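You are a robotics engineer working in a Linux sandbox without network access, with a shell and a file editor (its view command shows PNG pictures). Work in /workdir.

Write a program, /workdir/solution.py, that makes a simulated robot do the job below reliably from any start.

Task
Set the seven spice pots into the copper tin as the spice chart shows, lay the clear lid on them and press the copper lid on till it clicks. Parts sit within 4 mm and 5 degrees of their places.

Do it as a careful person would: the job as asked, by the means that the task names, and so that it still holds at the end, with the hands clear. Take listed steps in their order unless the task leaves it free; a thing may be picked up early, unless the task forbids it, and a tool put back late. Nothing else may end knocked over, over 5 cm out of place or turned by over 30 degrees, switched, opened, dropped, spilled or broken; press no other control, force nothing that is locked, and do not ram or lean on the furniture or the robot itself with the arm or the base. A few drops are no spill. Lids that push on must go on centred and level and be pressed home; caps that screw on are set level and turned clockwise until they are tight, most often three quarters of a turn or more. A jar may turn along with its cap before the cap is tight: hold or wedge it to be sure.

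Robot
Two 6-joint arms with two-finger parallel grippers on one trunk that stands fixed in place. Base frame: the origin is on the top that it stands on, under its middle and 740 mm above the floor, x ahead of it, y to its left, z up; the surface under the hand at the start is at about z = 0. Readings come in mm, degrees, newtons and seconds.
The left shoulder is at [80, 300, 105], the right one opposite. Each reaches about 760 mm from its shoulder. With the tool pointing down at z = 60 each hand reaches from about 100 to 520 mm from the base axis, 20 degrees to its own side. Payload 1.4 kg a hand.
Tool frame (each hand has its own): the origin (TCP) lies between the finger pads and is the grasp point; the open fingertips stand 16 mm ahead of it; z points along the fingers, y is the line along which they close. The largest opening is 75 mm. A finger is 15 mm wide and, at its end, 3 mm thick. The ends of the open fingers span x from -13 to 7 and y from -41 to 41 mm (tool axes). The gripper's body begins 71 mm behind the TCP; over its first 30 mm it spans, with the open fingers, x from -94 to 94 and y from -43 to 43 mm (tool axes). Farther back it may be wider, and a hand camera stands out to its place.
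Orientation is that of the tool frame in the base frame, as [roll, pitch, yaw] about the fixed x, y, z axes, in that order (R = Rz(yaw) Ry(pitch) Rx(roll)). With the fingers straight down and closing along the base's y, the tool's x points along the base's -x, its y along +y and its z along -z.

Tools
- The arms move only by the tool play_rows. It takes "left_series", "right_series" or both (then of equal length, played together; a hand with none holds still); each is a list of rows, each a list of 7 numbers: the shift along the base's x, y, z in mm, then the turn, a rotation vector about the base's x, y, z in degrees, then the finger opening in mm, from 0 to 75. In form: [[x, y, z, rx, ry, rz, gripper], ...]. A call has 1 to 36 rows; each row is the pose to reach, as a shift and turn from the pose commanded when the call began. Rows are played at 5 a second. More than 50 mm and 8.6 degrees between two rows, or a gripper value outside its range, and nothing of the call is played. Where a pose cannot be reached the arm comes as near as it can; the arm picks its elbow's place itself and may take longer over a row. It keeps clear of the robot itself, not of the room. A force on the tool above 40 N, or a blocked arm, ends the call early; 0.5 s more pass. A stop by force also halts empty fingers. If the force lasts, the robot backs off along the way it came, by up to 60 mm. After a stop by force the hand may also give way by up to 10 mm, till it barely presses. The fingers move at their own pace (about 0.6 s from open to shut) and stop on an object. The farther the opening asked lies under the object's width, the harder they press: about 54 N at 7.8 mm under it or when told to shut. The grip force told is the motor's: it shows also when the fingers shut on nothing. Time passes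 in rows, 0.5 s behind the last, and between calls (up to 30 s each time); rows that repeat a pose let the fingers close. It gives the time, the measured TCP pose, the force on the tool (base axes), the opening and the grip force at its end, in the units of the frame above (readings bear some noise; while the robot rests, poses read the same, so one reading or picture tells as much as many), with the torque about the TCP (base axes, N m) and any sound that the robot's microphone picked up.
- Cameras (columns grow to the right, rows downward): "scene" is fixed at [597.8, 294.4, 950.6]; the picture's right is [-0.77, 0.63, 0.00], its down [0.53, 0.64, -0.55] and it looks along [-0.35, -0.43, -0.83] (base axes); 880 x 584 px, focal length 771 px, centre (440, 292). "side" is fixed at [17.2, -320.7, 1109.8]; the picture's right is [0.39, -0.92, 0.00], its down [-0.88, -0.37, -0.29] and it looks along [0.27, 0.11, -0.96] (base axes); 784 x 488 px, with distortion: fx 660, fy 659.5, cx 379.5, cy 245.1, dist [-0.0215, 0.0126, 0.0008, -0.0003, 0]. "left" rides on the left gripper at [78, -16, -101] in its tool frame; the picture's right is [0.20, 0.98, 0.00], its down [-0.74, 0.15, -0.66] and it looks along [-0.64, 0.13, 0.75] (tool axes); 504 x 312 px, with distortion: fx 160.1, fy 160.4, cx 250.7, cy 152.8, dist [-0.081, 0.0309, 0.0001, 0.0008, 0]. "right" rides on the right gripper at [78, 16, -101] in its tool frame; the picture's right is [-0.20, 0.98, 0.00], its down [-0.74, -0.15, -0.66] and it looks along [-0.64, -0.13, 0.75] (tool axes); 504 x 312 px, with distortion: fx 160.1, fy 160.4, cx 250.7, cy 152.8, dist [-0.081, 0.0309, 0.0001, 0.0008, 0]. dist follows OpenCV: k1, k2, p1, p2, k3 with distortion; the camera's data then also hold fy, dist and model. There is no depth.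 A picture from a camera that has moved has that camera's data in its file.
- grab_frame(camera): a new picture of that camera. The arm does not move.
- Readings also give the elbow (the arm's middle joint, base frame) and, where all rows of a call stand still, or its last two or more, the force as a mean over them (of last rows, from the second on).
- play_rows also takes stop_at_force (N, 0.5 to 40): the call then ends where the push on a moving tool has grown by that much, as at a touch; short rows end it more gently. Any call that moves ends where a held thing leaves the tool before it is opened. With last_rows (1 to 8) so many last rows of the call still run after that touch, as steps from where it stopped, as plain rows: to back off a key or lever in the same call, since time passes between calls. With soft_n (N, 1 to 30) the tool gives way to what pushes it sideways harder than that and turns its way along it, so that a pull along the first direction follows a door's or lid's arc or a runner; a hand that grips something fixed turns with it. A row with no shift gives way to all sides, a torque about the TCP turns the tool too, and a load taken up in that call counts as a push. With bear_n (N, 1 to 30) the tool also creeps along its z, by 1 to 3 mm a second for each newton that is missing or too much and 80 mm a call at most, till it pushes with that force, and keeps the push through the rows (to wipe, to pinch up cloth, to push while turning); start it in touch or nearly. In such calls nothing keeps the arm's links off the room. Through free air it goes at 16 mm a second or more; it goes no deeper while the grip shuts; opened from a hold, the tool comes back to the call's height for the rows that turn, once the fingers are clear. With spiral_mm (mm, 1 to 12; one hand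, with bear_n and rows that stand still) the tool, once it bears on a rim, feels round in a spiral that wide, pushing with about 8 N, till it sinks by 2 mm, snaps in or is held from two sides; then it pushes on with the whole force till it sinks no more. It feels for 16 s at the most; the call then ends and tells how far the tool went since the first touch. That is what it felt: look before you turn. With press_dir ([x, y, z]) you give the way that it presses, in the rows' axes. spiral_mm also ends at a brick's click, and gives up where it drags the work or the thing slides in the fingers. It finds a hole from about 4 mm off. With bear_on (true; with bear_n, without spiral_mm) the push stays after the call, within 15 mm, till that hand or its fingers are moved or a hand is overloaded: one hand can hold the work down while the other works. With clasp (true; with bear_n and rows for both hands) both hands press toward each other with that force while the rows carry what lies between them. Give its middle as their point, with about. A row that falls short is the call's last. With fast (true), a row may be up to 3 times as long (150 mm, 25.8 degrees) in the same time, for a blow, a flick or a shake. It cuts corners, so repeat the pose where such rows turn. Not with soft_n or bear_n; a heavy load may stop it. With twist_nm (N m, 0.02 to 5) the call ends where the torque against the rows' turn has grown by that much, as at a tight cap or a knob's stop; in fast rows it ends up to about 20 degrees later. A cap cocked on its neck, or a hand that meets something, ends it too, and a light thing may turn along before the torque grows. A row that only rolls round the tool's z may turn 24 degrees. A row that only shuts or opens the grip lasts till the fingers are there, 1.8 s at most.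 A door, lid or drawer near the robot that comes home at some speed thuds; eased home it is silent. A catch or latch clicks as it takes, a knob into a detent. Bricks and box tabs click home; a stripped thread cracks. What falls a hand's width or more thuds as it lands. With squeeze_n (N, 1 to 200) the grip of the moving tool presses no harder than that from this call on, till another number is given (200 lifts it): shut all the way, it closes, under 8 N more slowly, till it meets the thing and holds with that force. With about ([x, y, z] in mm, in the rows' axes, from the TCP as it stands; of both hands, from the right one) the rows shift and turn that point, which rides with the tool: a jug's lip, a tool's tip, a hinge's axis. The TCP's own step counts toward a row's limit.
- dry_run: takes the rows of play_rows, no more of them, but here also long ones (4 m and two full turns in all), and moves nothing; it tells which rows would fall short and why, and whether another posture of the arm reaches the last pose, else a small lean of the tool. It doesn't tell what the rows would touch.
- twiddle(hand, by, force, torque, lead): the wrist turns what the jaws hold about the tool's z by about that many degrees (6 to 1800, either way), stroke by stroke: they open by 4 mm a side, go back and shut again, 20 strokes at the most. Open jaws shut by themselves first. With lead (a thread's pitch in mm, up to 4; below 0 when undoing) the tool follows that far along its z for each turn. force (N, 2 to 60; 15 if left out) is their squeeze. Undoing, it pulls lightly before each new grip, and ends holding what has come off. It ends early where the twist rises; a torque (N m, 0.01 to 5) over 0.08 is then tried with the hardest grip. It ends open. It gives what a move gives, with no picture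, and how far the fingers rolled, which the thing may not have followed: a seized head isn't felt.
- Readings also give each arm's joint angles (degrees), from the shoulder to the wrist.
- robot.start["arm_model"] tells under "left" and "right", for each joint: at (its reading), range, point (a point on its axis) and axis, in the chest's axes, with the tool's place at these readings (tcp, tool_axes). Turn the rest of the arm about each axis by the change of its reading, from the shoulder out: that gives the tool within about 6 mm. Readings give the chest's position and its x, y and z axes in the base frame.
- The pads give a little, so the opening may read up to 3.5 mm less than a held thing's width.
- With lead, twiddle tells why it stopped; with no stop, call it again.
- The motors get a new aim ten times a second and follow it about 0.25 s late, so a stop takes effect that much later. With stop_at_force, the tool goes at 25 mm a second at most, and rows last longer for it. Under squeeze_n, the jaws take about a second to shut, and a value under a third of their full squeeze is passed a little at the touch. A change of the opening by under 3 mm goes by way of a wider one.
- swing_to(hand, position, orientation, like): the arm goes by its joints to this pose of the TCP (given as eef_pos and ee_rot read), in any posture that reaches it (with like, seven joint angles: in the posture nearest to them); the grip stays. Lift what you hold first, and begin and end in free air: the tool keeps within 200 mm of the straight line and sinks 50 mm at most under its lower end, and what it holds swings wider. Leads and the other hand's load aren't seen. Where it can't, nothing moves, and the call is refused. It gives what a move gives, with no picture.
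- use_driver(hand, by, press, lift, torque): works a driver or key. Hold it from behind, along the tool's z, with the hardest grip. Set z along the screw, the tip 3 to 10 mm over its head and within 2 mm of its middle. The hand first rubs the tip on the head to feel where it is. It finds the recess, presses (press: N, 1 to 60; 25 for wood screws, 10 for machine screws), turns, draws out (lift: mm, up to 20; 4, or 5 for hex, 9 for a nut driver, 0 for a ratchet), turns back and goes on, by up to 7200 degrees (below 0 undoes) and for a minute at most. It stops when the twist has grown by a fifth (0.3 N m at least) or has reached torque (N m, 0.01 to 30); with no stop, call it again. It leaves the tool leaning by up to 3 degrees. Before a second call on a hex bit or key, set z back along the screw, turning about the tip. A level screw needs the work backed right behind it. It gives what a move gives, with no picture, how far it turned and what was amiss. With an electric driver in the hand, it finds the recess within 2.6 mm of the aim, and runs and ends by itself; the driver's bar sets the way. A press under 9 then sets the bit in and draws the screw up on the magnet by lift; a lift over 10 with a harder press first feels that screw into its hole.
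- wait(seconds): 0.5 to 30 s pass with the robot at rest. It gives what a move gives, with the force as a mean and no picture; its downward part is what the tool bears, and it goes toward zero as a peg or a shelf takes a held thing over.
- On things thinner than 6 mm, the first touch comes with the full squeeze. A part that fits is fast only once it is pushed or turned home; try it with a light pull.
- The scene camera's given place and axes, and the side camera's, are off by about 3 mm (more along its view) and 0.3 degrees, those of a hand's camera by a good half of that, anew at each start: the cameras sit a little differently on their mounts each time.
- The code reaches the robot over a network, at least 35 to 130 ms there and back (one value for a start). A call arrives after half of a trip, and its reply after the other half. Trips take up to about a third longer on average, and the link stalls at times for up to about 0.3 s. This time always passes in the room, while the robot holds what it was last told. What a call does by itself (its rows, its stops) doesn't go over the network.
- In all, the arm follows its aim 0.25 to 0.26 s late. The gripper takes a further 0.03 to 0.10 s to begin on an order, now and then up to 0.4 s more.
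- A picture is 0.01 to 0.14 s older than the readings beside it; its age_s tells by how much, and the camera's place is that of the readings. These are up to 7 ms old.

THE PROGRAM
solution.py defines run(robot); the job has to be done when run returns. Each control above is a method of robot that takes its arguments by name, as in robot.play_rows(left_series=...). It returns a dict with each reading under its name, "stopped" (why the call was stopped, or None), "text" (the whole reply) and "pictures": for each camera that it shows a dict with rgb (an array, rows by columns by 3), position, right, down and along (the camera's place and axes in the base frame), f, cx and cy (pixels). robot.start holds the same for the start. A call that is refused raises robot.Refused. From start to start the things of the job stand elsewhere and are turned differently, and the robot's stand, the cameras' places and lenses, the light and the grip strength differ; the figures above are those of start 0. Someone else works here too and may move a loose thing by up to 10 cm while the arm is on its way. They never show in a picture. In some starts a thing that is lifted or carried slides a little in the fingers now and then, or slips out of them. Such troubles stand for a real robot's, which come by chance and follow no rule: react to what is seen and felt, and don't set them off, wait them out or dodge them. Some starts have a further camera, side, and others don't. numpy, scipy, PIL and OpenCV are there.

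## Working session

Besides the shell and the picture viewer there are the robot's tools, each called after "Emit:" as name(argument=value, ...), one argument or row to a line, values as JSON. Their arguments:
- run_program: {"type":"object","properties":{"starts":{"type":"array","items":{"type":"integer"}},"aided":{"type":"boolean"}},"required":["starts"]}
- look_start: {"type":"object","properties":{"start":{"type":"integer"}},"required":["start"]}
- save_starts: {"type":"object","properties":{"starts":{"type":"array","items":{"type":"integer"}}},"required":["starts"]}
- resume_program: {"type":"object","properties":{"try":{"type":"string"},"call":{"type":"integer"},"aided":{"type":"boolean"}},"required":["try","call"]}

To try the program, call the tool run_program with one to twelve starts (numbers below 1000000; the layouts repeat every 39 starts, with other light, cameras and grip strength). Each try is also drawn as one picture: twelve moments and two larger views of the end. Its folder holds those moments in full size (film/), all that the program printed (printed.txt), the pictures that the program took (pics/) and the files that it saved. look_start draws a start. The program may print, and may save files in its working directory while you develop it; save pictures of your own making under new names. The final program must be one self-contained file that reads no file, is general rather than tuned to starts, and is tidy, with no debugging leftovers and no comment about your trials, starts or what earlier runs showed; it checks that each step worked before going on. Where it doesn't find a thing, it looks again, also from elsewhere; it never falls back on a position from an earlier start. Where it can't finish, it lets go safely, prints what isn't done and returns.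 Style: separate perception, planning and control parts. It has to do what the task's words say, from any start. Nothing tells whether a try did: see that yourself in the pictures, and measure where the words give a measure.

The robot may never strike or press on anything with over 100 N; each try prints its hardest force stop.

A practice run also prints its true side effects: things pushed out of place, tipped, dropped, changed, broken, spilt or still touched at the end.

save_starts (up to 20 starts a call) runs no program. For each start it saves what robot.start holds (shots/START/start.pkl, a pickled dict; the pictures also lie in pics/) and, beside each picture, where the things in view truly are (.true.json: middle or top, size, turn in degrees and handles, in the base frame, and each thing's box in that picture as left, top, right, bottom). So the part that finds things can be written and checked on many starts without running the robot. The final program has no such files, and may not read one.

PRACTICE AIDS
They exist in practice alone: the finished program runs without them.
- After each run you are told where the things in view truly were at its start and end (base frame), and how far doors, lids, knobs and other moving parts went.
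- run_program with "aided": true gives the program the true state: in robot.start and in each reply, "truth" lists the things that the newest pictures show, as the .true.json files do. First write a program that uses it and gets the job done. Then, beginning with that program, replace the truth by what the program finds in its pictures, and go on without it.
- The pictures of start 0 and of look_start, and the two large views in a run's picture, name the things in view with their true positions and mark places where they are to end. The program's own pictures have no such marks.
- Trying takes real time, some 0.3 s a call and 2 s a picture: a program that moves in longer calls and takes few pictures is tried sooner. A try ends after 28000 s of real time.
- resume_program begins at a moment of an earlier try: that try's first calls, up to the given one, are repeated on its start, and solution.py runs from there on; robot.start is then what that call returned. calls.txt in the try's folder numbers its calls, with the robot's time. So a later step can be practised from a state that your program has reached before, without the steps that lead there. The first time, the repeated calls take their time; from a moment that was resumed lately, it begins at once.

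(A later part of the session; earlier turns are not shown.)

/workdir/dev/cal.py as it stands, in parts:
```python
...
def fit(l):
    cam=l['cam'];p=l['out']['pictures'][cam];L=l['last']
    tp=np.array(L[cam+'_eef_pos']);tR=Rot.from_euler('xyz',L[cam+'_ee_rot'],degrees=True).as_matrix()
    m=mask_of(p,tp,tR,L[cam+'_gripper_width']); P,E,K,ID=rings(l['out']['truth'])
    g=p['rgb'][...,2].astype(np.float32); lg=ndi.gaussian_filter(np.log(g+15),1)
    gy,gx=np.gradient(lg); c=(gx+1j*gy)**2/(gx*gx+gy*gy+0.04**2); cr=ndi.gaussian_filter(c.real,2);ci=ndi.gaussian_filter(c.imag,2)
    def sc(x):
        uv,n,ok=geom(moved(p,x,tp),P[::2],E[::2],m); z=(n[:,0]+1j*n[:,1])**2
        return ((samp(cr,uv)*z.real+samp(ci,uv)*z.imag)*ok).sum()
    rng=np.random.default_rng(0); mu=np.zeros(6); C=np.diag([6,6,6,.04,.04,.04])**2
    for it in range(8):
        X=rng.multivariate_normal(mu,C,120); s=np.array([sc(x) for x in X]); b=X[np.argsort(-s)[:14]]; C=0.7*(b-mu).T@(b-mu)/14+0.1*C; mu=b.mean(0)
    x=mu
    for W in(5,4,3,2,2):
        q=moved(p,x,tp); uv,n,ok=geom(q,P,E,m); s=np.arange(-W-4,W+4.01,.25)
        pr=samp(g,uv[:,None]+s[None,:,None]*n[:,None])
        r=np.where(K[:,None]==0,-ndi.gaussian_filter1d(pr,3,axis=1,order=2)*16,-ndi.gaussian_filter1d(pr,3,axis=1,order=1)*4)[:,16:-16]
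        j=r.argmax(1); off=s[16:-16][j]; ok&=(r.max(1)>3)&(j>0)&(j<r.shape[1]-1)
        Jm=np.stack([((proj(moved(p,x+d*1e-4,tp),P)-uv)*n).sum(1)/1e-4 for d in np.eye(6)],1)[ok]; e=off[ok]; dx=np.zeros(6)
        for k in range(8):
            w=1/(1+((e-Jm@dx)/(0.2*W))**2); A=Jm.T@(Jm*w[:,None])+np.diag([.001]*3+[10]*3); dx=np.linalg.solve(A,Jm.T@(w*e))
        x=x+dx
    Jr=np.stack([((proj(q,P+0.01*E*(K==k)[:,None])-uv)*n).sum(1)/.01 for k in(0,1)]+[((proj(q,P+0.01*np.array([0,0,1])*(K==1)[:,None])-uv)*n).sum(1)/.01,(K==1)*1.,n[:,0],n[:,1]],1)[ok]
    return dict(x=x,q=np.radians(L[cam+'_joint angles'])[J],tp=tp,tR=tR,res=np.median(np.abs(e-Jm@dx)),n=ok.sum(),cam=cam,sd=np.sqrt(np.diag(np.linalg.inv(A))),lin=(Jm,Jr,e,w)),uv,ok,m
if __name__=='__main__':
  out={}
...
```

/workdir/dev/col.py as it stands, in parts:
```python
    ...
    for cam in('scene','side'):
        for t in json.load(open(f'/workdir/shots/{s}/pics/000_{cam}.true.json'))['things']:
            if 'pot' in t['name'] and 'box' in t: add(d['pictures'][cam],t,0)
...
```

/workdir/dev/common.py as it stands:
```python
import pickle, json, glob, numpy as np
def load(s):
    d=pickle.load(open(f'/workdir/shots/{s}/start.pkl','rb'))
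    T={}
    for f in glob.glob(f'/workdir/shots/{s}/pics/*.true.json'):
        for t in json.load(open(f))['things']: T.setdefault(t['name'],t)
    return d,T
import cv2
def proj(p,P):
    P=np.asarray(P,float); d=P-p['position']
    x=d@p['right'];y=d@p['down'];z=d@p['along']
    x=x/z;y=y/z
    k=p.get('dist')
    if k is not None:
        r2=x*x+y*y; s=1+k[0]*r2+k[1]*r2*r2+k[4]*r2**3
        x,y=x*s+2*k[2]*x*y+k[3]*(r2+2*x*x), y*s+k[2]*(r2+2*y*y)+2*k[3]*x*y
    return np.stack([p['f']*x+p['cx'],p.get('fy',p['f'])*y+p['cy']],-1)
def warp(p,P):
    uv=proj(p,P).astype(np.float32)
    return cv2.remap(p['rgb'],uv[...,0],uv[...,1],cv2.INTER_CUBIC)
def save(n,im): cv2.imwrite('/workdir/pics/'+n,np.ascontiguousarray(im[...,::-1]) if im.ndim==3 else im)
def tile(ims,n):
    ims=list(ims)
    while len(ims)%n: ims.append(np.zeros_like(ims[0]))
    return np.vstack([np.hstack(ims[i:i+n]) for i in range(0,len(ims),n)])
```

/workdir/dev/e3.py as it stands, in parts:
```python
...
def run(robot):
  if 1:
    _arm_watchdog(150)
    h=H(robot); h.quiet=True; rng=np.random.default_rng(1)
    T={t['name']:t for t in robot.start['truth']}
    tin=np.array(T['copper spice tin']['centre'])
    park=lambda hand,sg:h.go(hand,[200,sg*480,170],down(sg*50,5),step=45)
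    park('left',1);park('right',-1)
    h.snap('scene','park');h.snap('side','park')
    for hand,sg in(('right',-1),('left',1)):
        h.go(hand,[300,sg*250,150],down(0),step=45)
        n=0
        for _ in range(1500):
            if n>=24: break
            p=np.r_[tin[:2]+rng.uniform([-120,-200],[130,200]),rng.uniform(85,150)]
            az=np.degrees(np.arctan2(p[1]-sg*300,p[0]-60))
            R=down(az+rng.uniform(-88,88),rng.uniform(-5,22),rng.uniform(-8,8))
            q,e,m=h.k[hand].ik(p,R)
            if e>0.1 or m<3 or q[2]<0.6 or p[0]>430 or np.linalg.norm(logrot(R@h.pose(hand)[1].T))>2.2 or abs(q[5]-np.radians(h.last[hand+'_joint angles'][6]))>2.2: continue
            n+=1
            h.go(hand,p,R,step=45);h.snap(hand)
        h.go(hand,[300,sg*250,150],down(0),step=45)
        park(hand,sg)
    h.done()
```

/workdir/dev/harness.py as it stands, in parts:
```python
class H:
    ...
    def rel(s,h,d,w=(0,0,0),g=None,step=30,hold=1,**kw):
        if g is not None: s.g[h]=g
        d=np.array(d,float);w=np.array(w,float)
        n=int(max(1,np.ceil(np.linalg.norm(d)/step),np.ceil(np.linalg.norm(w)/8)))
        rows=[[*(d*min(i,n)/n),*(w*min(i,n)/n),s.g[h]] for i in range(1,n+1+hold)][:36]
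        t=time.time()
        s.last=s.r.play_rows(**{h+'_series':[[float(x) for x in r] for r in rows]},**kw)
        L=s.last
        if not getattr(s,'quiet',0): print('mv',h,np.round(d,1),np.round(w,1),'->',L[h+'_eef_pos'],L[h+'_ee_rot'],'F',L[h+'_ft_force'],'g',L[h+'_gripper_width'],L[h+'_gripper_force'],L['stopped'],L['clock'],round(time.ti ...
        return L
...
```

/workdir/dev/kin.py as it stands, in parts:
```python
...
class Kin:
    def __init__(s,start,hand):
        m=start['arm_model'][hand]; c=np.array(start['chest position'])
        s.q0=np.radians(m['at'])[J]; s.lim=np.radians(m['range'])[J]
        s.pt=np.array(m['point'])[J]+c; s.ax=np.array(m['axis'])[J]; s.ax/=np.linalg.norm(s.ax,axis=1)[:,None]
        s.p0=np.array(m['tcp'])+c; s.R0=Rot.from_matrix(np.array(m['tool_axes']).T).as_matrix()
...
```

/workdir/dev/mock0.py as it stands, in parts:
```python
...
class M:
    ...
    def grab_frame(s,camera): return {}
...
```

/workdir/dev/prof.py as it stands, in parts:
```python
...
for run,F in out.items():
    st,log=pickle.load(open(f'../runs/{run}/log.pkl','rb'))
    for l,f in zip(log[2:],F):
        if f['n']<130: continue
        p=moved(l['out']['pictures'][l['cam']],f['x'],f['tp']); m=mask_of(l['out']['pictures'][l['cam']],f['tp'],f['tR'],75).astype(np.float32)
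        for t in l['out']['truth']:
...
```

View /workdir/pics/a.png

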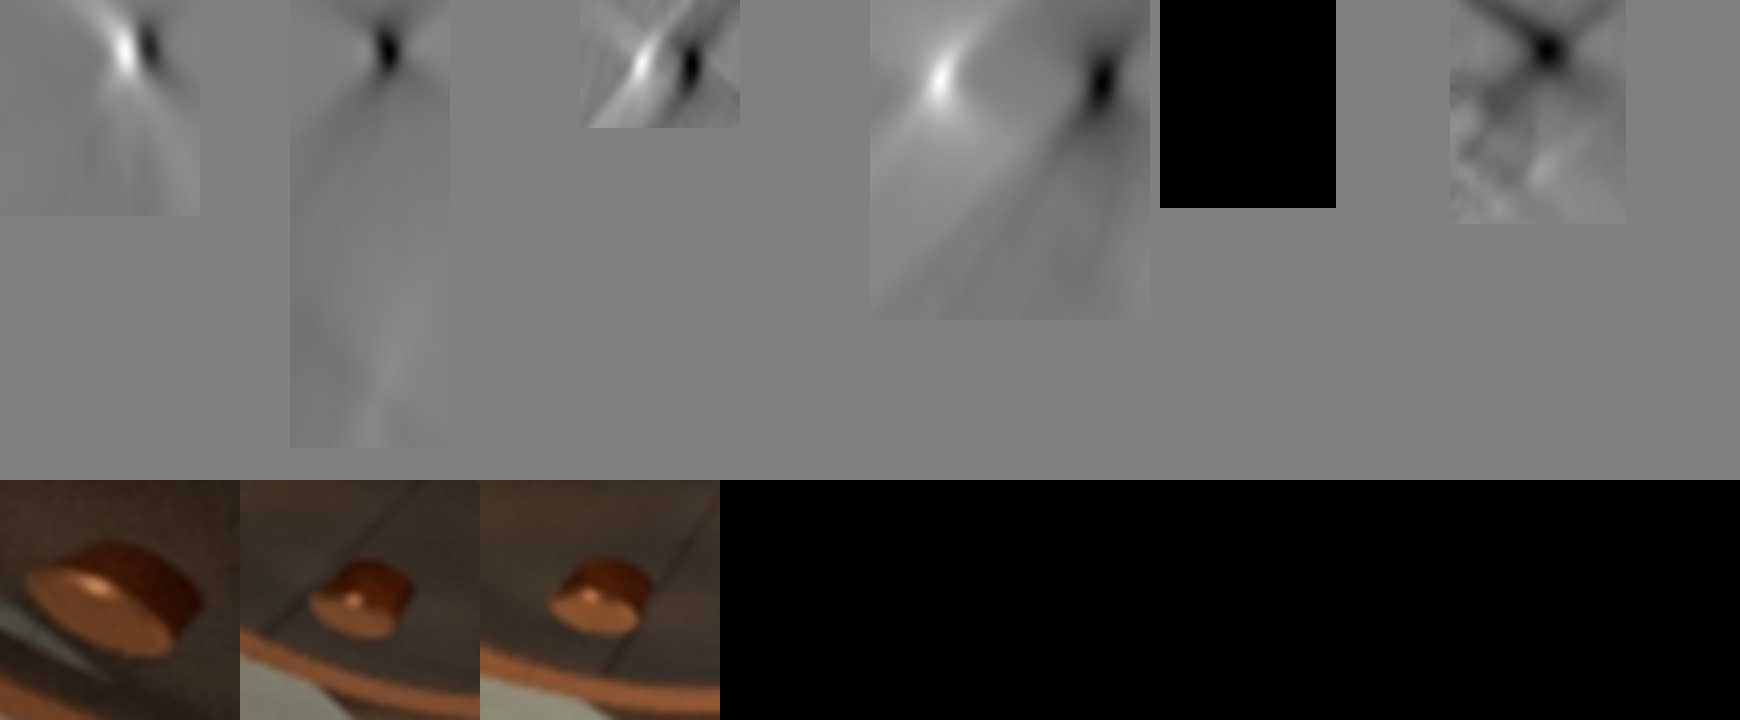

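```bash
cd /workdir/dev; cat > p0.py <<'E'
"""Fill the masala dabba: seven pots as on the chart, the clear lid, the copper lid.

Every part is round and of known size, so its rim gives its pose in a picture. One Kalman
filter holds the poses of the parts together with the errors of the arms and the cameras,
and the hands are steered by that estimate.

Lengths are in mm and angles in radians, unless a name or a docstring says degrees. Poses are
4 x 4 matrices. A part's frame lies in the middle of its top rim, z up. The hand frame is the
tool frame turned over: z points from the fingertips to the wrist, x away from the camera.
"""
from dataclasses import dataclass

import cv2
import numpy as np
from scipy import ndimage
from scipy.spatial.transform import Rotation

# ======================================================================================
# The job
# ======================================================================================

RIDGE, FALL, RISE = 0, 1, -1  # how the brightness runs, going outward across a contour
RED, BLUE = 0, 2


@dataclass(frozen=True)
class Shape:
    radius: float
    hole: float  # radius inside which one can see through
    height: float  # from the foot to the top rim
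    knob: float  # height of the knob over the top rim
    channel: int  # colour channel in which the contours show best
    contours: tuple  # (radius, depth under the top rim, kind)
    swatch: tuple  # (inner radius, outer radius, depth) of the patch that shows the colour


POT_SHAPE = Shape(27.8, 0.0, 36.0, 0.0, BLUE, ((27.1, 0.0, RIDGE),), (2.0, 13.0, 4.0))
TIN_SHAPE = Shape(90.0, 88.5, 46.0, 0.0, BLUE, ((89.7, 0.0, FALL),), (83.0, 86.0, 0.0))
CLEAR_SHAPE = Shape(85.5, 80.0, 4.0, 13.0, BLUE, ((79.8, 0.5, RISE), (85.4, 0.5, FALL)),
                    (82.0, 83.0, 0.0))
COPPER_SHAPE = Shape(93.5, 74.0, 26.5, 16.5, RED, ((73.8, 0.0, RISE), (93.5, 0.3, FALL)),
                     (80.0, 88.0, 0.0))
KNOB_RADIUS = 11.0

TIN, CLEAR_LID, COPPER_LID = "tin", "clear lid", "copper lid"

# The spice chart: the pots in the order of its steps, each with its bearing from the middle
# of the tin (degrees from straight ahead, to the left). Salt stands in the middle.
CHART = {"salt": None, "fennel": -90, "chilli": -30, "turmeric": 30,
         "cumin": 90, "dry mango": 150, "mustard": -150}
RING_RADIUS = 58.2

SHAPES = {TIN: TIN_SHAPE, COPPER_LID: COPPER_SHAPE, CLEAR_LID: CLEAR_SHAPE,
          **{name: POT_SHAPE for name in CHART}}

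# Colours as (log red/green, log green/blue, log green): mean and spread.
COLOURS = {
    "salt": ((0.055, 0.095, 5.10), (0.04, 0.05, 0.30)),
    "fennel": ((-0.11, 0.68, 4.50), (0.06, 0.12, 0.35)),
    "chilli": ((0.98, 0.18, 3.70), (0.12, 0.07, 0.40)),
    "turmeric": ((0.36, 1.20, 4.80), (0.06, 0.14, 0.35)),
    "cumin": ((0.32, 0.36, 3.80), (0.06, 0.07, 0.38)),
    "dry mango": ((0.17, 0.325, 4.90), (0.04, 0.05, 0.30)),
    "mustard": ((0.11, 0.09, 3.60), (0.05, 0.06, 0.33)),
    TIN: ((0.07, 0.13, 4.80), (0.06, 0.07, 0.50)),
    CLEAR_LID: ((0.07, 0.13, 5.00), (0.07, 0.08, 0.45)),
    COPPER_LID: ((0.55, 0.50, 4.45), (0.10, 0.12, 0.45)),
}

BOARD_TOP = 10.0
TIN_FLOOR = 1.5
WORK_AREA = ((60.0, 580.0), (-700.0, 640.0))
CHART_FOOT_X, CHART_LEAN = 510.0, 0.5  # the chart leans back from this line, mm per mm
SIDES = {"right": -1, "left": 1}

# ======================================================================================
# Geometry
# ======================================================================================


def pose(position=(0, 0, 0), rotation=None):
    result = np.eye(4)
    result[:3, 3] = position
    if rotation is not None:
        result[:3, :3] = rotation
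    return result


def turn(vector):
    return Rotation.from_rotvec(vector).as_matrix()


def turn_between(start, end):
    """Rotation vector that takes one pose's axes to the other's."""
    return Rotation.from_matrix(end[:3, :3] @ start[:3, :3].T).as_rotvec()


def facing(heading, lean=0.0):
    """Axes that face along a heading, their -z leaning forward (both in degrees)."""
    return turn([0, 0, np.radians(heading)]) @ turn([0, -np.radians(lean), 0])


def nudged(frame, twist):
    """The pose shifted, and turned about its own origin, by a 6-vector."""
    return pose(frame[:3, 3] + twist[:3], turn(twist[3:]) @ frame[:3, :3])


def raised(frames, height):
    result = np.array(frames)
    result[..., 2, 3] += height
    return result


def transform(frames, points):
    return points @ np.swapaxes(frames[..., :3, :3], -1, -2) + frames[..., None, :3, 3]


def unit(vectors):
    return vectors / np.linalg.norm(vectors, axis=-1, keepdims=True)


def skew(vector):
    x, y, z = vector
    return np.array([[0, -z, y], [z, 0, -x], [-y, x, 0]])


def wrap(angle):
    return (angle + np.pi) % (2 * np.pi) - np.pi


def spokes(count):
    angles = np.arange(count) * 2 * np.pi / count
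    return np.stack([np.cos(angles), np.sin(angles), np.zeros(count)], 1)


def rim_frame(states):
    """Frames of round parts from their states (x, y, z, axis slope in x, axis slope in y)."""
    states = np.asarray(states, float)
    one = np.ones(states.shape[:-1])
    frames = np.zeros(one.shape + (4, 4))
    frames[..., :3, 2] = unit(np.stack([states[..., 3], states[..., 4], one], -1))
    frames[..., :3, 0] = unit(np.stack([one, 0 * one, -states[..., 3]], -1))
    frames[..., :3, 1] = np.cross(frames[..., :3, 2], frames[..., :3, 0])
    frames[..., :3, 3] = states[..., :3]
    frames[..., 3, 3] = 1
    return frames


def rim_state(frame):
    return np.r_[frame[:3, 3], frame[:2, 2] / frame[2, 2]]


def tilt_degrees(frame):
    return np.degrees(np.arccos(np.clip(frame[2, 2], -1, 1)))


def level_gap(a, b):
    """Distance between two poses, seen from above."""
    return np.linalg.norm(a[:2, 3] - b[:2, 3])


# ======================================================================================
# The robot's build
# ======================================================================================

TOOL_TO_HAND = np.diag([-1.0, 1.0, -1.0])
JOINTS = [0, 1, 3, 4, 5, 6]  # the third of the seven reported joints is fixed
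WIDE_OPEN = 75.0
FINGERTIP = np.array([-2.0, 0.0, -16.0])  # middle of the fingers' ends
FINGER_BACK = -7.0
FINGER_SECTIONS = np.array([(-16, 3, 3), (12, 27.5, 9.5), (52, 70, 27), (66, 94, 27)], float)
PALM = np.array([(x, y, z) for x in (-8, 43, 94) for y in (-50, 0, 50) for z in (62, 100)], float)
CAMERA_BOX = np.array([(x, y, z) for x in (-96, -68) for y in (-30, 0, 30) for z in (86, 118)],
                      float)


def finger_points(opening, heights, sign):
    """Corners of one finger's cross-sections. FINGER_SECTIONS holds (z, front x, thickness)."""
    levels, fronts, thicknesses = FINGER_SECTIONS.T
    return np.array([(x, sign * (opening / 2 + y), z) for z in heights
                     for x in (FINGER_BACK, np.interp(z, levels, fronts))
                     for y in (0, np.interp(z, levels, thicknesses))])


class Kinematics:
    """One arm: a turntable, three parallel hinges, a side hinge and a roll."""

    UPRIGHT = np.radians([0, 0, 90, 90, 90, 0])

    def __init__(self, start, side):
        model = start["arm_model"][side]
        chest = np.array(start["chest position"])
        self.limits = np.radians(model["range"])[JOINTS]
        self._angles = np.radians(model["at"])[JOINTS]
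        self._points = np.array(model["point"])[JOINTS] + chest
        self._axes = unit(np.array(model["axis"])[JOINTS])
        self._tcp = np.array(model["tcp"]) + chest
        tcp, axes, points = self.forward(self.UPRIGHT)
        wrist = points[5] + axes[5] * ((points[4] - points[5]) @ axes[5])
        self.base = points[0, :2]
        self._wrist = wrist - tcp
        self._signs = np.sign([axes[0, 2], axes[4, 0], axes[5, 2]])
        chain = np.array([p[0] - self.base[0] + 1j * p[2] for p in (*points[1:4], wrist)])
        self._shoulder = chain[0]
        self._links = np.diff(chain)

    def forward(self, angles):
        """The TCP's position, the joints' axes and a point on each."""
        rotation, shift, axes, points = np.eye(3), np.zeros(3), [], []
        for axis, point, change in zip(self._axes, self._points, angles - self._angles):
            axes.append(rotation @ axis)
            points.append(rotation @ point + shift)
            rotation = rotation @ turn(axis * change)
            shift = points[-1] - rotation @ point
        return rotation @ self._tcp + shift, np.array(axes), np.array(points)

    def inverse(self, hands):
        """For hand poses: joint angles, the room to their limits in degrees, elbow positions."""
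        rotations = hands[..., :3, :3]
        wrist = hands[..., :3, 3] + rotations @ self._wrist
        outward = (wrist[..., 0] - self.base[0]) + 1j * (wrist[..., 1] - self.base[1])
        azimuth = np.angle(outward)
        cos, sin = np.cos(azimuth), np.sin(azimuth)
        ahead = cos[..., None] * rotations[..., 0, :] + sin[..., None] * rotations[..., 1, :]
        across = cos[..., None] * rotations[..., 1, :] - sin[..., None] * rotations[..., 0, :]
        pitch = np.arctan2(ahead[..., 2], rotations[..., 2, 2])
        sway = -np.arcsin(np.clip(across[..., 2], -1, 1))
        roll = np.arctan2(across[..., 0], across[..., 1])
        upper, fore, last = self._links
        reach = np.abs(outward) + 1j * wrist[..., 2] - self._shoulder - last * np.exp(-1j * pitch)
        cosine = (np.abs(reach) ** 2 - abs(upper) ** 2 - abs(fore) ** 2) / (2 * abs(upper * fore))
        bend = np.arccos(np.clip(cosine, -1, 1))
        rise = np.angle(reach) + np.angle(abs(upper) + abs(fore) * np.exp(1j * bend))
        shoulder = np.angle(upper) - rise
        elbow = bend - np.angle(upper / fore)
        angles = self.UPRIGHT + np.stack(
            [self._signs[0] * azimuth, shoulder, elbow, pitch - shoulder - elbow,
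             self._signs[1] * sway, self._signs[2] * roll], -1)
        room = np.minimum(angles - self.limits[:, 0], self.limits[:, 1] - angles).min(-1)
        room = np.minimum(np.degrees(room), (np.degrees(bend) - 15) / 2)
        joint = self._shoulder + abs(upper) * np.exp(1j * rise)
        elbows = np.stack([self.base[0] + cos * joint.real, self.base[1] + sin * joint.real,
                           joint.imag], -1)
        return angles, room, elbows


class Readings:
    """The newest reply of the robot that holds readings."""

    def __init__(self, reply):
        self.reply = reply

    def hand(self, side):
        tool = Rotation.from_euler("xyz", self.reply[side + "_ee_rot"], degrees=True)
        return pose(self.reply[side + "_eef_pos"], tool.as_matrix() @ TOOL_TO_HAND)

    def angles(self, side):
        return np.radians(self.reply[side + "_joint angles"])[JOINTS]

    def opening(self, side):
        return self.reply[side + "_gripper_width"]

    def force(self, side):
        return np.array(self.reply[side + "_ft_force"])


E
cat > p1.py <<'E'
# ======================================================================================
# Perception: rims in one picture
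# ======================================================================================


class View:
    """A picture with its lens. Points are given together with the camera's pose."""

    def __init__(self, picture):
        self.rgb = picture["rgb"].astype(np.float32)
        axes = np.stack([picture[key] for key in ("right", "down", "along")], 1)
        self.nominal = pose(picture["position"], Rotation.from_matrix(axes).as_matrix())
        self.focal = np.array([picture["f"], picture.get("fy", picture["f"])])
        self.centre = np.array([picture["cx"], picture["cy"]]) - 0.5
        self.distortion = picture.get("dist", np.zeros(5))
        self.free = np.zeros(self.rgb.shape[:2], np.float32)
        self.free[3:-3, 3:-3] = 1
        self.plain = {c: np.ascontiguousarray(self.rgb[..., c]) for c in (RED, BLUE)}
        self.smooth = {c: np.log(cv2.GaussianBlur(layer, (0, 0), 0.7) + 12)
                       for c, layer in self.plain.items()}

    def project(self, camera, points):
        local = (points - camera[:3, 3]) @ camera[:3, :3]
        depth = np.maximum(local[..., 2], 0.35 * np.hypot(local[..., 0], local[..., 1]) + 1e-6)
        x, y = local[..., 0] / depth, local[..., 1] / depth
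        k1, k2, p1, p2, k3 = self.distortion
        r2 = x * x + y * y
        gain = 1 + r2 * (k1 + r2 * (k2 + r2 * k3)) + 2 * (p1 * y + p2 * x)
        return np.stack([x * gain + p2 * r2, y * gain + p1 * r2], -1) * self.focal + self.centre

    def hide(self, camera, corners):
        """Mark what a convex body covers as unusable."""
        hull = cv2.convexHull(self.project(camera, corners).round().astype(np.int32))
        cv2.fillConvexPoly(self.free, hull, 0)
        cv2.polylines(self.free, [hull], True, 0, 7)

    @staticmethod
    def sample(image, pixels):
        grid = pixels.reshape(-1, pixels.shape[-2], 2).astype(np.float32)
        values = cv2.remap(image, grid, None, cv2.INTER_LINEAR, borderMode=cv2.BORDER_REPLICATE)
        return values.reshape(pixels.shape[:-1] + image.shape[2:])

    def shows(self, pixels):
        return self.sample(self.free, pixels) > 0.99

    def edge_offsets(self, channel, pixels, normals, kinds, reach):
        """How far along each normal the contour lies (px), and whether it is there at all."""
        step, border = 0.25, 12
        offsets = np.arange(-reach / step - border, reach / step + border + 1) * step
        profiles = self.sample(self.plain[channel],
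                               pixels[:, None] + offsets[:, None] * normals[:, None])
        slope = ndimage.gaussian_filter1d(profiles, 3, axis=1, order=1) / step
        crest = -np.gradient(slope, step, axis=1)
        response = np.where(kinds[:, None] == RIDGE, crest, -kinds[:, None] * slope)
        best = response[:, border:-border].argmax(1) + border
        before, peak, after = (response[np.arange(len(best)), best + k] for k in (-1, 0, 1))
        found = (peak > np.maximum(before, after)) & (peak > 1.0 + 0.015 * profiles.mean(1))
        fraction = (after - before) / np.maximum(2 * (2 * peak - before - after), 1e-6)
        return offsets[best] + step * np.clip(fraction, -1, 1), found


def unobstructed(points, eye, blockers):
    """Which points can be seen from the eye past the given (shape, frame) parts."""
    clear = np.ones(len(points), bool)
    margin = 2.5
    for shape, frame in blockers:
        inverse = np.linalg.inv(frame)
        local, origin = transform(inverse, points), transform(inverse, eye[None])
        slopes = (origin - local)[:, :2] / np.maximum((origin - local)[:, 2:], 1)
        radii = np.array([
            np.linalg.norm(local[:, :2] + slopes * np.maximum(level - local[:, 2:], 0), axis=1)
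            for level in (0, -shape.height / 2, -shape.height)])
        blocked = (radii.min(0) < shape.radius + margin) & (
            (radii[0] > shape.hole - margin) | (radii.max(0) > shape.radius - margin))
        clear &= ~(blocked & (local[:, 2] < -4))
    return clear


def robust_step(jacobian, offsets, scale, prior_information, prior_offset):
    """Least squares that discounts outliers; gives the step and the samples' weights."""
    step = np.zeros(jacobian.shape[1])
    for _ in range(6):
        weights = 1 / (1 + ((offsets - jacobian @ step) / scale) ** 2)
        step = np.linalg.solve(jacobian.T @ (jacobian * weights[:, None]) + prior_information,
                               jacobian.T @ (weights * offsets) + prior_information @ prior_offset)
    return step, weights


@dataclass
class Sighting:
    state: np.ndarray  # the best fit
    measured: np.ndarray  # what the picture alone says
    noise: np.ndarray  # covariance of that
    support: float  # share of the visible contour that was found
    visible: float  # share of the contour that is in view


class RimFinder:
    """Finds one part's rim in a view."""

    STEPS = np.diag([0.05, 0.05, 0.05, 1e-3, 1e-3])
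    RIM_INFORMATION = 50.0  # of a whole rim, in 1/px^2: errors along a rim go together

    def __init__(self, view, camera, name, blockers=()):
        self.view, self.camera, self.name, self.blockers = view, camera, name, blockers
        self.shape = SHAPES[name]
        count = 48 if self.shape is POT_SHAPE else 120 // len(self.shape.contours)
        self.outward = np.tile(spokes(count), (len(self.shape.contours), 1))
        radii, depths, self.kinds = np.repeat(self.shape.contours, count, axis=0).T
        self.points = self.outward * radii[:, None] - np.outer(depths, [0, 0, 1])

    def pixels(self, states, points):
        return self.view.project(self.camera, transform(rim_frame(states), points))

    def outline(self, state):
        """The contour's pixels, their outward normals and which of them are in view."""
        pixels, ahead, out = self.pixels(state, np.stack([
            self.points, self.points + 0.1 * np.cross([0, 0, 1], self.outward),
            self.points + 0.1 * self.outward]))
        normals = unit((ahead - pixels)[:, ::-1] * [1, -1] + 1e-12)
        normals *= np.sign(((out - pixels) * normals).sum(1))[:, None]
        clear = unobstructed(transform(rim_frame(state), self.points), self.camera[:3, 3],
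                             self.blockers)
        return pixels, normals, self.view.shows(pixels) & clear

    def in_view(self, state):
        """Share of the rim that should show; none when seen at too flat an angle."""
        if unit(self.camera[:3, 3] - state[:3]) @ rim_frame(state)[:3, 2] < 0.36:
            return 0.0
        return self.outline(state)[2].mean()

    def has_colour(self, state, tolerance=22.0):
        inner, outer, depth = self.shape.swatch
        patch = np.vstack([spokes(16) * r for r in np.linspace(inner, outer, 4)]) - [0, 0, depth]
        pixels = self.pixels(state, patch)
        usable = self.view.shows(pixels) & unobstructed(
            transform(rim_frame(state), patch), self.camera[:3, 3], self.blockers)
        if usable.sum() < 6:
            return False
        red, green, blue = np.log(np.median(self.view.sample(self.view.rgb, pixels)[usable], 0) + 10)
        colour = np.array([red - green, green - blue, green])
        misfit = {name: (((colour - mean) / spread) ** 2).sum()
                  for name, (mean, spread) in COLOURS.items() if SHAPES[name] is self.shape}
        return misfit[self.name] < tolerance and min(misfit, key=misfit.get) == self.name

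    def candidates(self, height):
        """States at which the picture, laid flat at that height, shows a ring of this size."""
        cell = 1.5 if self.shape is POT_SHAPE else 2.5
        x, y = np.meshgrid(*(np.arange(low - 90, high + 90, cell) for low, high in WORK_AREA))
        pixels = self.view.project(self.camera, np.stack([x, y, np.full_like(x, height)], -1))
        along_y, along_x = np.gradient(self.view.sample(self.view.smooth[self.shape.channel], pixels))
        gradient = (along_x + 1j * along_y) * self.view.shows(pixels)
        grain = gradient ** 2 / (np.abs(gradient) ** 2 + (0.02 * cell) ** 2)
        span = np.arange(-int(self.shape.radius / cell) - 3, int(self.shape.radius / cell) + 4)
        around = (span[None] + 1j * span[:, None]) * cell
        band = sum(np.exp(-0.5 * ((np.abs(around) - contour[0]) / cell) ** 2)
                   for contour in self.shape.contours)
        kernel = band / band.sum() * np.exp(2j * np.angle(around))
        score = sum(cv2.filter2D(part(grain).astype(np.float32), -1, part(kernel).astype(np.float32))
                    for part in (np.real, np.imag))
        (near, far), (right, left) = WORK_AREA
        peaks = ((score == ndimage.maximum_filter(score, 15)) & (score > 0.17)
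                 & (x > near) & (x < far) & (y > right) & (y < left))
        order = np.argsort(-score[peaks])[:25]
        return [np.array([px, py, height, 0, 0]) for px, py in zip(x[peaks][order], y[peaks][order])]

    def fit(self, guess, covariance):
        """The rim near a guess, or None if it is not there."""
        state = self._search(guess, covariance)
        prior = np.linalg.inv(covariance)
        worth = self.RIM_INFORMATION / len(self.points)
        for reach in (3.0, 2.0, 1.5):
            pixels, normals, visible = self.outline(state)
            offsets, found = self.view.edge_offsets(self.shape.channel, pixels, normals,
                                                    self.kinds, reach)
            found &= visible
            if found.sum() < 10:
                return None
            moves = self.pixels(state + self.STEPS, self.points) - pixels
            jacobian = ((moves * normals).sum(-1).T / np.diag(self.STEPS))[found]
            step, weights = robust_step(jacobian, offsets[found], 0.35 * reach,
                                        prior / worth, guess - state)
            residuals = offsets[found] - jacobian @ step
            state = state + step
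        support = (np.abs(residuals) < 0.8).sum() / visible.sum()
        if support < 0.55 or not self.has_colour(state):
            return None
        information = worth * jacobian.T @ (jacobian * weights[:, None])
        noise = np.linalg.inv(information + np.diag([1e-5, 1e-5, 1e-5, 0.1, 0.1]))
        measured = state + noise @ (worth * jacobian.T @ (weights * residuals))
        return Sighting(state, measured, noise, support, visible.mean())

    def _search(self, guess, covariance):
        """Random search, narrowing round by round, for the state that shows the best rim."""
        rng = np.random.default_rng(0)
        root = np.linalg.cholesky(covariance)
        whiten = np.linalg.inv(root)
        some = slice(None, None, 2)
        points, kinds = self.points[some], self.kinds[some]
        image = self.view.smooth[self.shape.channel]
        spread = np.abs(self.pixels(guess + root.T, points) - self.pixels(guess, points))
        count = int(np.clip(80 * np.median(spread.max((0, 2))) ** 2, 200, 4000))
        leaders = guess[None]
        for width, gap in ((1.2, 4.0), (0.5, 3.0), (0.25, 2.5), (0.12, 2.0), (0.06, 2.0)):
            normals, visible = (a[some] for a in self.outline(leaders[0])[1:])
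            states = leaders[rng.integers(len(leaders), size=count)]
            states = np.vstack([leaders, states + width * rng.normal(size=(count, 5)) @ root.T])
            pixels = self.pixels(states, points)
            inner, middle, outer = (self.view.sample(image, pixels + k * gap * normals)
                                    for k in (-1, 0, 1))
            ridge = (np.tanh((middle - inner) / 0.12) + np.tanh((middle - outer) / 0.12)) / 2
            response = np.where(kinds == RIDGE, ridge, np.tanh(kinds * (inner - outer) / 0.3))
            score = (response * visible * self.view.shows(pixels)).mean(1)
            score -= 0.006 * (((states - guess) @ whiten.T) ** 2).sum(1)
            leaders = states[np.argsort(-score)[:8]]
            count = max(150, count // 3)
        return leaders[0]


# ======================================================================================
# Perception: the estimate of the whole scene
# ======================================================================================


class Belief:
    """A Kalman filter over named blocks of numbers."""

    def __init__(self):
        self.mean, self.covariance, self.blocks = np.zeros(0), np.zeros((0, 0)), {}

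    def __getitem__(self, key):
        return self.mean[self.blocks[key]].copy()

    def reset(self, key, mean, spread):
        if key not in self.blocks:
            self.blocks[key] = slice(len(self.mean), len(self.mean) + len(spread))
            self.mean = np.pad(self.mean, (0, len(spread)))
            self.covariance = np.pad(self.covariance, (0, len(spread)))
        self.fade(key, 0.0, spread)
        self.mean[self.blocks[key]] = mean

    def loosen(self, key, spread):
        block = self.blocks[key]
        self.covariance[block, block] += np.diag(np.square(spread))

    def fade(self, key, kept, spread):
        """Let a block drift back toward zero with the given spread."""
        block = self.blocks[key]
        self.mean[block] *= kept
        self.covariance[block] *= kept
        self.covariance[:, block] *= kept
        self.loosen(key, np.sqrt(1 - kept ** 2) * np.asarray(spread))

    def select(self, key):
        """The matrix that picks a block out of the whole."""
        return np.eye(len(self.mean))[self.blocks[key]]

    def spread(self, jacobian):
        return jacobian @ self.covariance @ jacobian.T

    def surprise(self, jacobian, innovation, noise):
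        return innovation @ np.linalg.solve(self.spread(jacobian) + noise, innovation)

    def update(self, jacobian, innovation, noise):
        cross = self.covariance @ jacobian.T
        gain = cross @ np.linalg.inv(jacobian @ cross + noise)
        self.mean += gain @ innovation
        self.covariance -= gain @ cross.T
        self.covariance = (self.covariance + self.covariance.T) / 2


class Calibration:
    """Where the hands and cameras truly are, given the readings.

    An arm's error is made of its joints' zero offsets, their play, their sag under the hand's
    weight and the seat of its base. Each camera also sits a little off on its mount.
    """

    OFFSETS = (0.015, 0.015, 0.02, 0.04, 0.03, 0.045)
    PLAY = np.array([0.0012, 0.0012, 0.0018, 0.0035, 0.0045, 0.004])
    SAG = (0.0, 0.005, 0.0, 0.02, 0.035, 0.0)
    BASE = (5.0, 5.0, 4.0, 0.012, 0.015, 0.01)
    HAND_MOUNT = (2.0, 2.0, 2.0, 0.004, 0.004, 0.004)
    FIXED_MOUNT = (4.0, 4.0, 4.0, 0.006, 0.006, 0.006)

    def __init__(self, belief, readings, arms, cameras):
        self.belief, self.readings, self.arms = belief, readings, arms
        self._angles = {side: readings.angles(side) for side in SIDES}
        for side in SIDES:
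            belief.reset((side, "offsets"), 0, self.OFFSETS)
            belief.reset((side, "play"), 0, self.PLAY)
            belief.reset((side, "sag"), self.SAG, np.full(6, 0.012))
            belief.reset((side, "base"), 0, self.BASE)
        for name in cameras:
            belief.reset((name, "mount"), 0, self.HAND_MOUNT if name in SIDES else self.FIXED_MOUNT)

    def _arm_error(self, side, angles):
        """Matrix from the belief to the twist by which the hand is off its reading."""
        tcp, axes, points = self.arms[side].forward(angles)
        joints = np.vstack([np.cross(axes, tcp - points).T, axes.T])
        weight_at = points[5] + 0.25 * axes[5] * ((tcp - points[5]) @ axes[5])
        torques = (axes * np.cross(weight_at - points, [0, 0, -1])).sum(1) / 300
        base = np.eye(6)
        base[:3, 3:] = -skew(tcp - points[0])
        effects = {"offsets": joints, "play": joints, "sag": joints * torques, "base": base}
        return sum(effect @ self.belief.select((side, key)) for key, effect in effects.items())

    def note_motion(self, side):
        """The play in the joints changes as the arm moves."""
        angles = self.readings.angles(side)
        travel = np.linalg.norm(angles - self._angles[side])
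        self.belief.fade((side, "play"), 0.93 * np.exp(-travel / 0.6), self.PLAY)
        self._angles[side] = angles

    def note_load_change(self, side):
        self.belief.loosen((side, "play"), 1.5 * self.PLAY)

    def hand(self, side):
        error = self._arm_error(side, self.readings.angles(side)) @ self.belief.mean
        return nudged(self.readings.hand(side), error)

    def reading_for(self, side, hand):
        """The pose that the arm reads when its hand truly has the given one."""
        reading = hand
        for _ in range(3):
            angles = self.arms[side].inverse(reading)[0]
            reading = nudged(hand, -self._arm_error(side, angles) @ self.belief.mean)
        return reading

    def camera_in_hand(self, side, view):
        """A hand camera's pose in the hand frame, and the matrix from the belief to its twist."""
        nominal = np.linalg.inv(self.readings.hand(side)) @ view.nominal
        return nudged(nominal, self.belief[side, "mount"]), self.belief.select((side, "mount"))

    def camera(self, name, view):
        """A camera's pose in the base frame, and the matrix from the belief to its twist."""
        if name not in SIDES:
            return (nudged(view.nominal, self.belief[name, "mount"]),
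                    self.belief.select((name, "mount")))
        hand = self.hand(name)
        local, mount = self.camera_in_hand(name, view)
        lever = np.eye(6)
        lever[:3, 3:] = -skew(hand[:3, :3] @ local[:3, 3])
        arm = lever @ self._arm_error(name, self.readings.angles(name))
        return hand @ local, arm + np.kron(np.eye(2), hand[:3, :3]) @ mount


def apparent_motion(state, eye):
    """Matrix from a camera's twist to the change that this seems to make in a part's state."""
    axis = np.r_[state[3:], 1]
    result = np.zeros((5, 6))
    result[:3, :3] = -np.eye(3)
    result[:3, 3:] = skew(state[:3] - eye)
    result[3:, 3:] = np.c_[np.eye(2), -state[3:]] @ skew(axis)
    return result


class Scene:
    """The parts as last seen. A held part is kept in the frame of the hand that holds it."""

    CREEP = np.array([0.12, 0.12, 0.02, 2e-4, 2e-4])  # of a standing part between pictures
    SHOVE = np.array([3.0, 3.0, 0.5, 0.004, 0.004])  # of a standing part that was touched
    HELD_CREEP = np.array([0.2, 0.1, 0.2, 0.006, 0.003])
    SLIP = np.array([2.5, 0.5, 2.5, 0.08, 0.02])
    SURPRISE = 24.0

    def __init__(self, robot, readings, arms):
        self.robot, self.readings = robot, readings
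        self.fixed_cameras = [name for name in robot.start["pictures"] if name not in SIDES]
        self.belief = Belief()
        self.calibration = Calibration(self.belief, readings, arms, [*self.fixed_cameras, *SIDES])
        for name in SHAPES:
            self.belief.reset(name, 0, np.ones(5))
        self.known = set()
        self.holder = {}

    # ---- what is known

    def frame(self, name):
        frame = rim_frame(self.belief[name])
        return self.calibration.hand(self.holder[name]) @ frame if name in self.holder else frame

    def grip(self, name):
        """The pose of the hand in the frame of the part that it holds."""
        return np.linalg.inv(rim_frame(self.belief[name]))

    def missing(self):
        return [name for name in SHAPES if name not in self.known]

    def parts(self, but=()):
        return [(SHAPES[name], self.frame(name)) for name in SHAPES
                if name in self.known and name not in but]

    # ---- what the robot does to it

    def forget(self, name):
        self.known.discard(name)
        self.holder.pop(name, None)

    def disturb(self, name):
        if name in self.known and name not in self.holder:
            self.belief.loosen(name, self.SHOVE / 3)

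    def attach(self, name, side):
        """The fingers have shut on a part, which centres it between them."""
        state = rim_state(np.linalg.inv(self.calibration.hand(side)) @ self.frame(name))
        self.belief.reset(name, state * [1, 0, 1, 1, 0], [1.5, 0.4, 1.5, 0.05, 0.025])
        self.holder[name] = side
        self.calibration.note_load_change(side)

    def detach(self, name):
        """The fingers have let go of a part, which settles level."""
        state = rim_state(self.frame(name))
        self.belief.reset(name, state * [1, 1, 1, 0, 0], [2.0, 2.0, 2.0, 0.04, 0.04])
        self.calibration.note_load_change(self.holder.pop(name))

    # ---- looking

    def look(self, camera):
        """Take a picture and learn from it. Gives the names of the parts seen."""
        return self.study(camera, self.robot.grab_frame(camera=camera)["pictures"][camera])

    def study(self, camera, picture):
        view = View(picture)
        if camera in SIDES:
            self.calibration.note_motion(camera)
            self._hide_gripper(camera, view)
        for name in self.known:
            self.belief.loosen(name, self.HELD_CREEP if name in self.holder else self.CREEP)
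        eye = view.nominal[:3, 3]
        held = [name for name, side in self.holder.items() if side == camera]
        standing = sorted(self.known - set(self.holder), key=lambda name: np.linalg.norm(
            self.belief[name][:3] - eye) / SHAPES[name].radius)
        seen = {name for name in held + standing if self._track(name, camera, view)}
        return seen | self._discover(camera, view)

    def _hide_gripper(self, side, view):
        camera = self.calibration.camera_in_hand(side, view)[0]
        view.hide(camera, PALM)
        for sign in (1, -1):
            for heights in (FINGER_SECTIONS[:2, 0], FINGER_SECTIONS[1:, 0]):
                view.hide(camera, finger_points(self.readings.opening(side), heights, sign))

    def _finder(self, name, camera, view):
        """A finder for a part, and the matrix from the belief to the part's apparent state."""
        if name in self.holder:
            (frame, twist), blockers = self.calibration.camera_in_hand(camera, view), []
        else:
            (frame, twist), blockers = self.calibration.camera(camera, view), self.parts(but=[name])
        jacobian = self.belief.select(name) + apparent_motion(self.belief[name], frame[:3, 3]) @ twist
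        return RimFinder(view, frame, name, blockers), jacobian

    def _track(self, name, camera, view):
        finder, jacobian = self._finder(name, camera, view)
        guess = self.belief[name]
        if finder.in_view(guess) < 0.35:
            return False
        jump = self.SLIP if name in self.holder else self.SHOVE
        sighting = finder.fit(guess, self.belief.spread(jacobian) + np.diag(jump ** 2))
        if sighting is None:
            return False
        innovation = sighting.measured - guess
        if self.belief.surprise(jacobian, innovation, sighting.noise) > self.SURPRISE:
            if sighting.support < 0.7 or sighting.visible < 0.5:
                return False
            self.belief.loosen(name, 2 * jump)
        self.belief.update(jacobian, innovation, sighting.noise)
        return True

    def _discover(self, camera, view):
        """Search the whole view for the parts whose place is not known."""
        found, candidates = set(), {}
        for name in self.missing():
            shape = SHAPES[name]
            finder = self._finder(name, camera, view)[0]
            is_pot = shape is POT_SHAPE  # pots also stand beside the board, or across its edge
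            height = shape.height + (BOARD_TOP - 4 if is_pot else BOARD_TOP)
            spread = np.array([5, 5, 5, 0.18, 0.06] if is_pot else [4, 4, 0.3, 0.003, 0.003])
            if shape not in candidates:
                candidates[shape] = finder.candidates(height)
            guesses = [guess for guess in candidates[shape]
                       if finder.has_colour(guess, 40.0) and finder.in_view(guess) > 0.65]
            covariance = np.diag(spread ** 2 + np.array([0, 0, 3, 0.02, 0.02]) ** 2)
            sightings = [finder.fit(guess, covariance) for guess in guesses[:3]]
            sightings = [s for s in sightings if s and s.support > 0.75 and s.visible > 0.65]
            if sightings:
                best = max(sightings, key=lambda s: s.support)
                self.belief.reset(name, np.r_[best.state[:2], height, 0, 0], np.r_[50, 50, spread[2:]])
                self.belief.update(self._finder(name, camera, view)[1],
                                   best.measured - self.belief[name], best.noise)
                self.known.add(name)
                found.add(name)
        return found


E
cat > t1.py <<'E'
import sys,time,types
from common import load,pickle,json
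exec(open('p0.py').read()+open('p1.py').read())
np.set_printoptions(precision=1,suppress=True,linewidth=200)
TN={TIN:'copper spice tin',CLEAR_LID:'clear inner lid',COPPER_LID:'copper window lid',**{n:n+' pot' for n in CHART}}
def err(sc,n,t):
    f=sc.frame(n); s=SHAPES[n]; c=f[:3,3]+f[:3,2]*(s.knob-s.height)/2
    return np.r_[c-t['centre'],tilt_degrees(f)-t['tilt']]
def mk(d):
    rd=Readings(d); return Scene(types.SimpleNamespace(start=d),rd,{s:Kinematics(d,s) for s in SIDES}),rd
if __name__=='__main__':
  if sys.argv[1]=='fixed':
    for s in range(int(sys.argv[2]),39,2):
        d,T=load(s); o=f'{s}'
        for cam in('scene','side'):
            sc,rd=mk(d); t=time.time(); seen=sc.study(cam,d['pictures'][cam])
            box={t['name'] for t in json.load(open(f'/workdir/shots/{s}/pics/000_{cam}.true.json'))['things'] if 'box' in t}
            o+=f' | {len(seen)} miss {[n[:4] for n in SHAPES if n not in seen and TN[n] in box]} '+' '.join(f'BAD {n} {err(sc,n,T[TN[n]])}' for n in seen if np.abs(err(sc,n,T[TN[n]])[:2]).max()>30)
        print(o.replace("'",''),round(time.time()-t,1))
  else:
    for run in sys.argv[1:]:
        d,log=pickle.load(open(f'../runs/{run}/log.pkl','rb')); sc,rd=mk(d)
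        k=sc.calibration.arms['left']; print(np.degrees(k.inverse(rd.hand('left'))[0]-rd.angles('left')))
        for i,l in enumerate(log):
            rd.reply=l['last']; t=time.time(); T={t['name']:t for t in l['out']['truth']}
            if TIN in sc.known and TN[TIN] in T and np.abs(err(sc,TIN,T[TN[TIN]])).max()>25: sc.forget(TIN)
            seen=sc.study(l['cam'],l['out']['pictures'][l['cam']])
            if i<5 or i%6==2: print(i,l['cam'],len(seen),len(sc.known),round(time.time()-t,2),np.abs([err(sc,n,T[TN[n]]) for n in sc.known if TN[n] in T]).max(0))
        print(np.degrees(k.inverse(rd.hand('left'))[0]-rd.angles('left')))
        for s in SIDES: print(sc.belief[s,'mount'][:3],np.sqrt(np.diag(sc.belief.spread(sc.belief.select((s,'mount')))))[:3])
E
export OMP_NUM_THREADS=1 OPENBLAS_NUM_THREADS=1; (timeout 200 python3 t1.py fixed 0 > o1.txt 2>&1 &) ; timeout 200 python3 t1.py 010_start10 010_start13; sleep 8; cat o1.txt
```

```text
[-0.  0.  0.  0.  0. -0.]
0 scene 8 8 1.13 [5.  5.5 5.6 5. ]
1 side 8 9 0.59 [3.4 6.2 6.3 5. ]
2 right 4 9 0.26 [2.5 6.  6.1 5. ]
3 right 4 10 0.22 [2.8 5.7 6.2 4.9]
4 right 7 10 0.17 [2.9 4.7 5.8 4. ]
8 right 6 10 0.23 [2.7 3.1 5.4 3.5]
14 right 4 10 0.15 [2.7 3.5 5.2 3.6]
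20 right 4 10 0.09 [1.1 1.  1.3 3.3]
26 left 3 10 0.21 [2.9 1.5 1.4 3.6]
32 left 4 10 0.09 [5.9 1.9 1.4 3.4]
38 left 3 10 0.07 [6.3 2.2 1.3 3.4]
44 left 4 10 0.07 [6.6 2.1 1.3 3.2]
[-0.  -0.1  0.   0.   0.  -0.1]
[-1.4  0.2  2.7] [0.3 0.5 1.1]
[-0.2 -0.9  0.4] [0.3 0.5 1. ]
[-0.1 -0.  -0.   0.   0.   0. ]
0 scene 8 8 0.79 [6.7 3.8 5.4 4.1]
1 side 10 10 0.45 [6.5 1.3 4.2 4.1]
2 right 5 10 0.17 [4.1 2.  2.7 3.9]
3 right 5 10 0.1 [2.6 3.  2.6 3.9]
4 right 6 10 0.1 [2.7 2.4 2.7 3.5]
8 right 7 10 0.15 [2.  1.2 2.1 3.2]
14 right 5 9 0.17 [1.6 1.3 1.8 2.8]
20 right 4 10 0.08 [1.4 1.1 1.7 2.6]
26 left 3 10 0.11 [1.3 1.2 1.7 2.3]
32 left 4 10 0.08 [2.  1.8 1.5 2.2]
38 left 3 10 0.08 [2.2 1.8 1.4 2.2]
44 left 2 10 0.06 [2.2 1.8 1.4 2.1]
[ 0.   0.  -0.   0.  -0.1  0. ]
[ 1.6 -0.5 -2. ] [0.3 0.5 1.1]
[-1.2 -0.6  0.6] [0.3 0.5 1. ]
```

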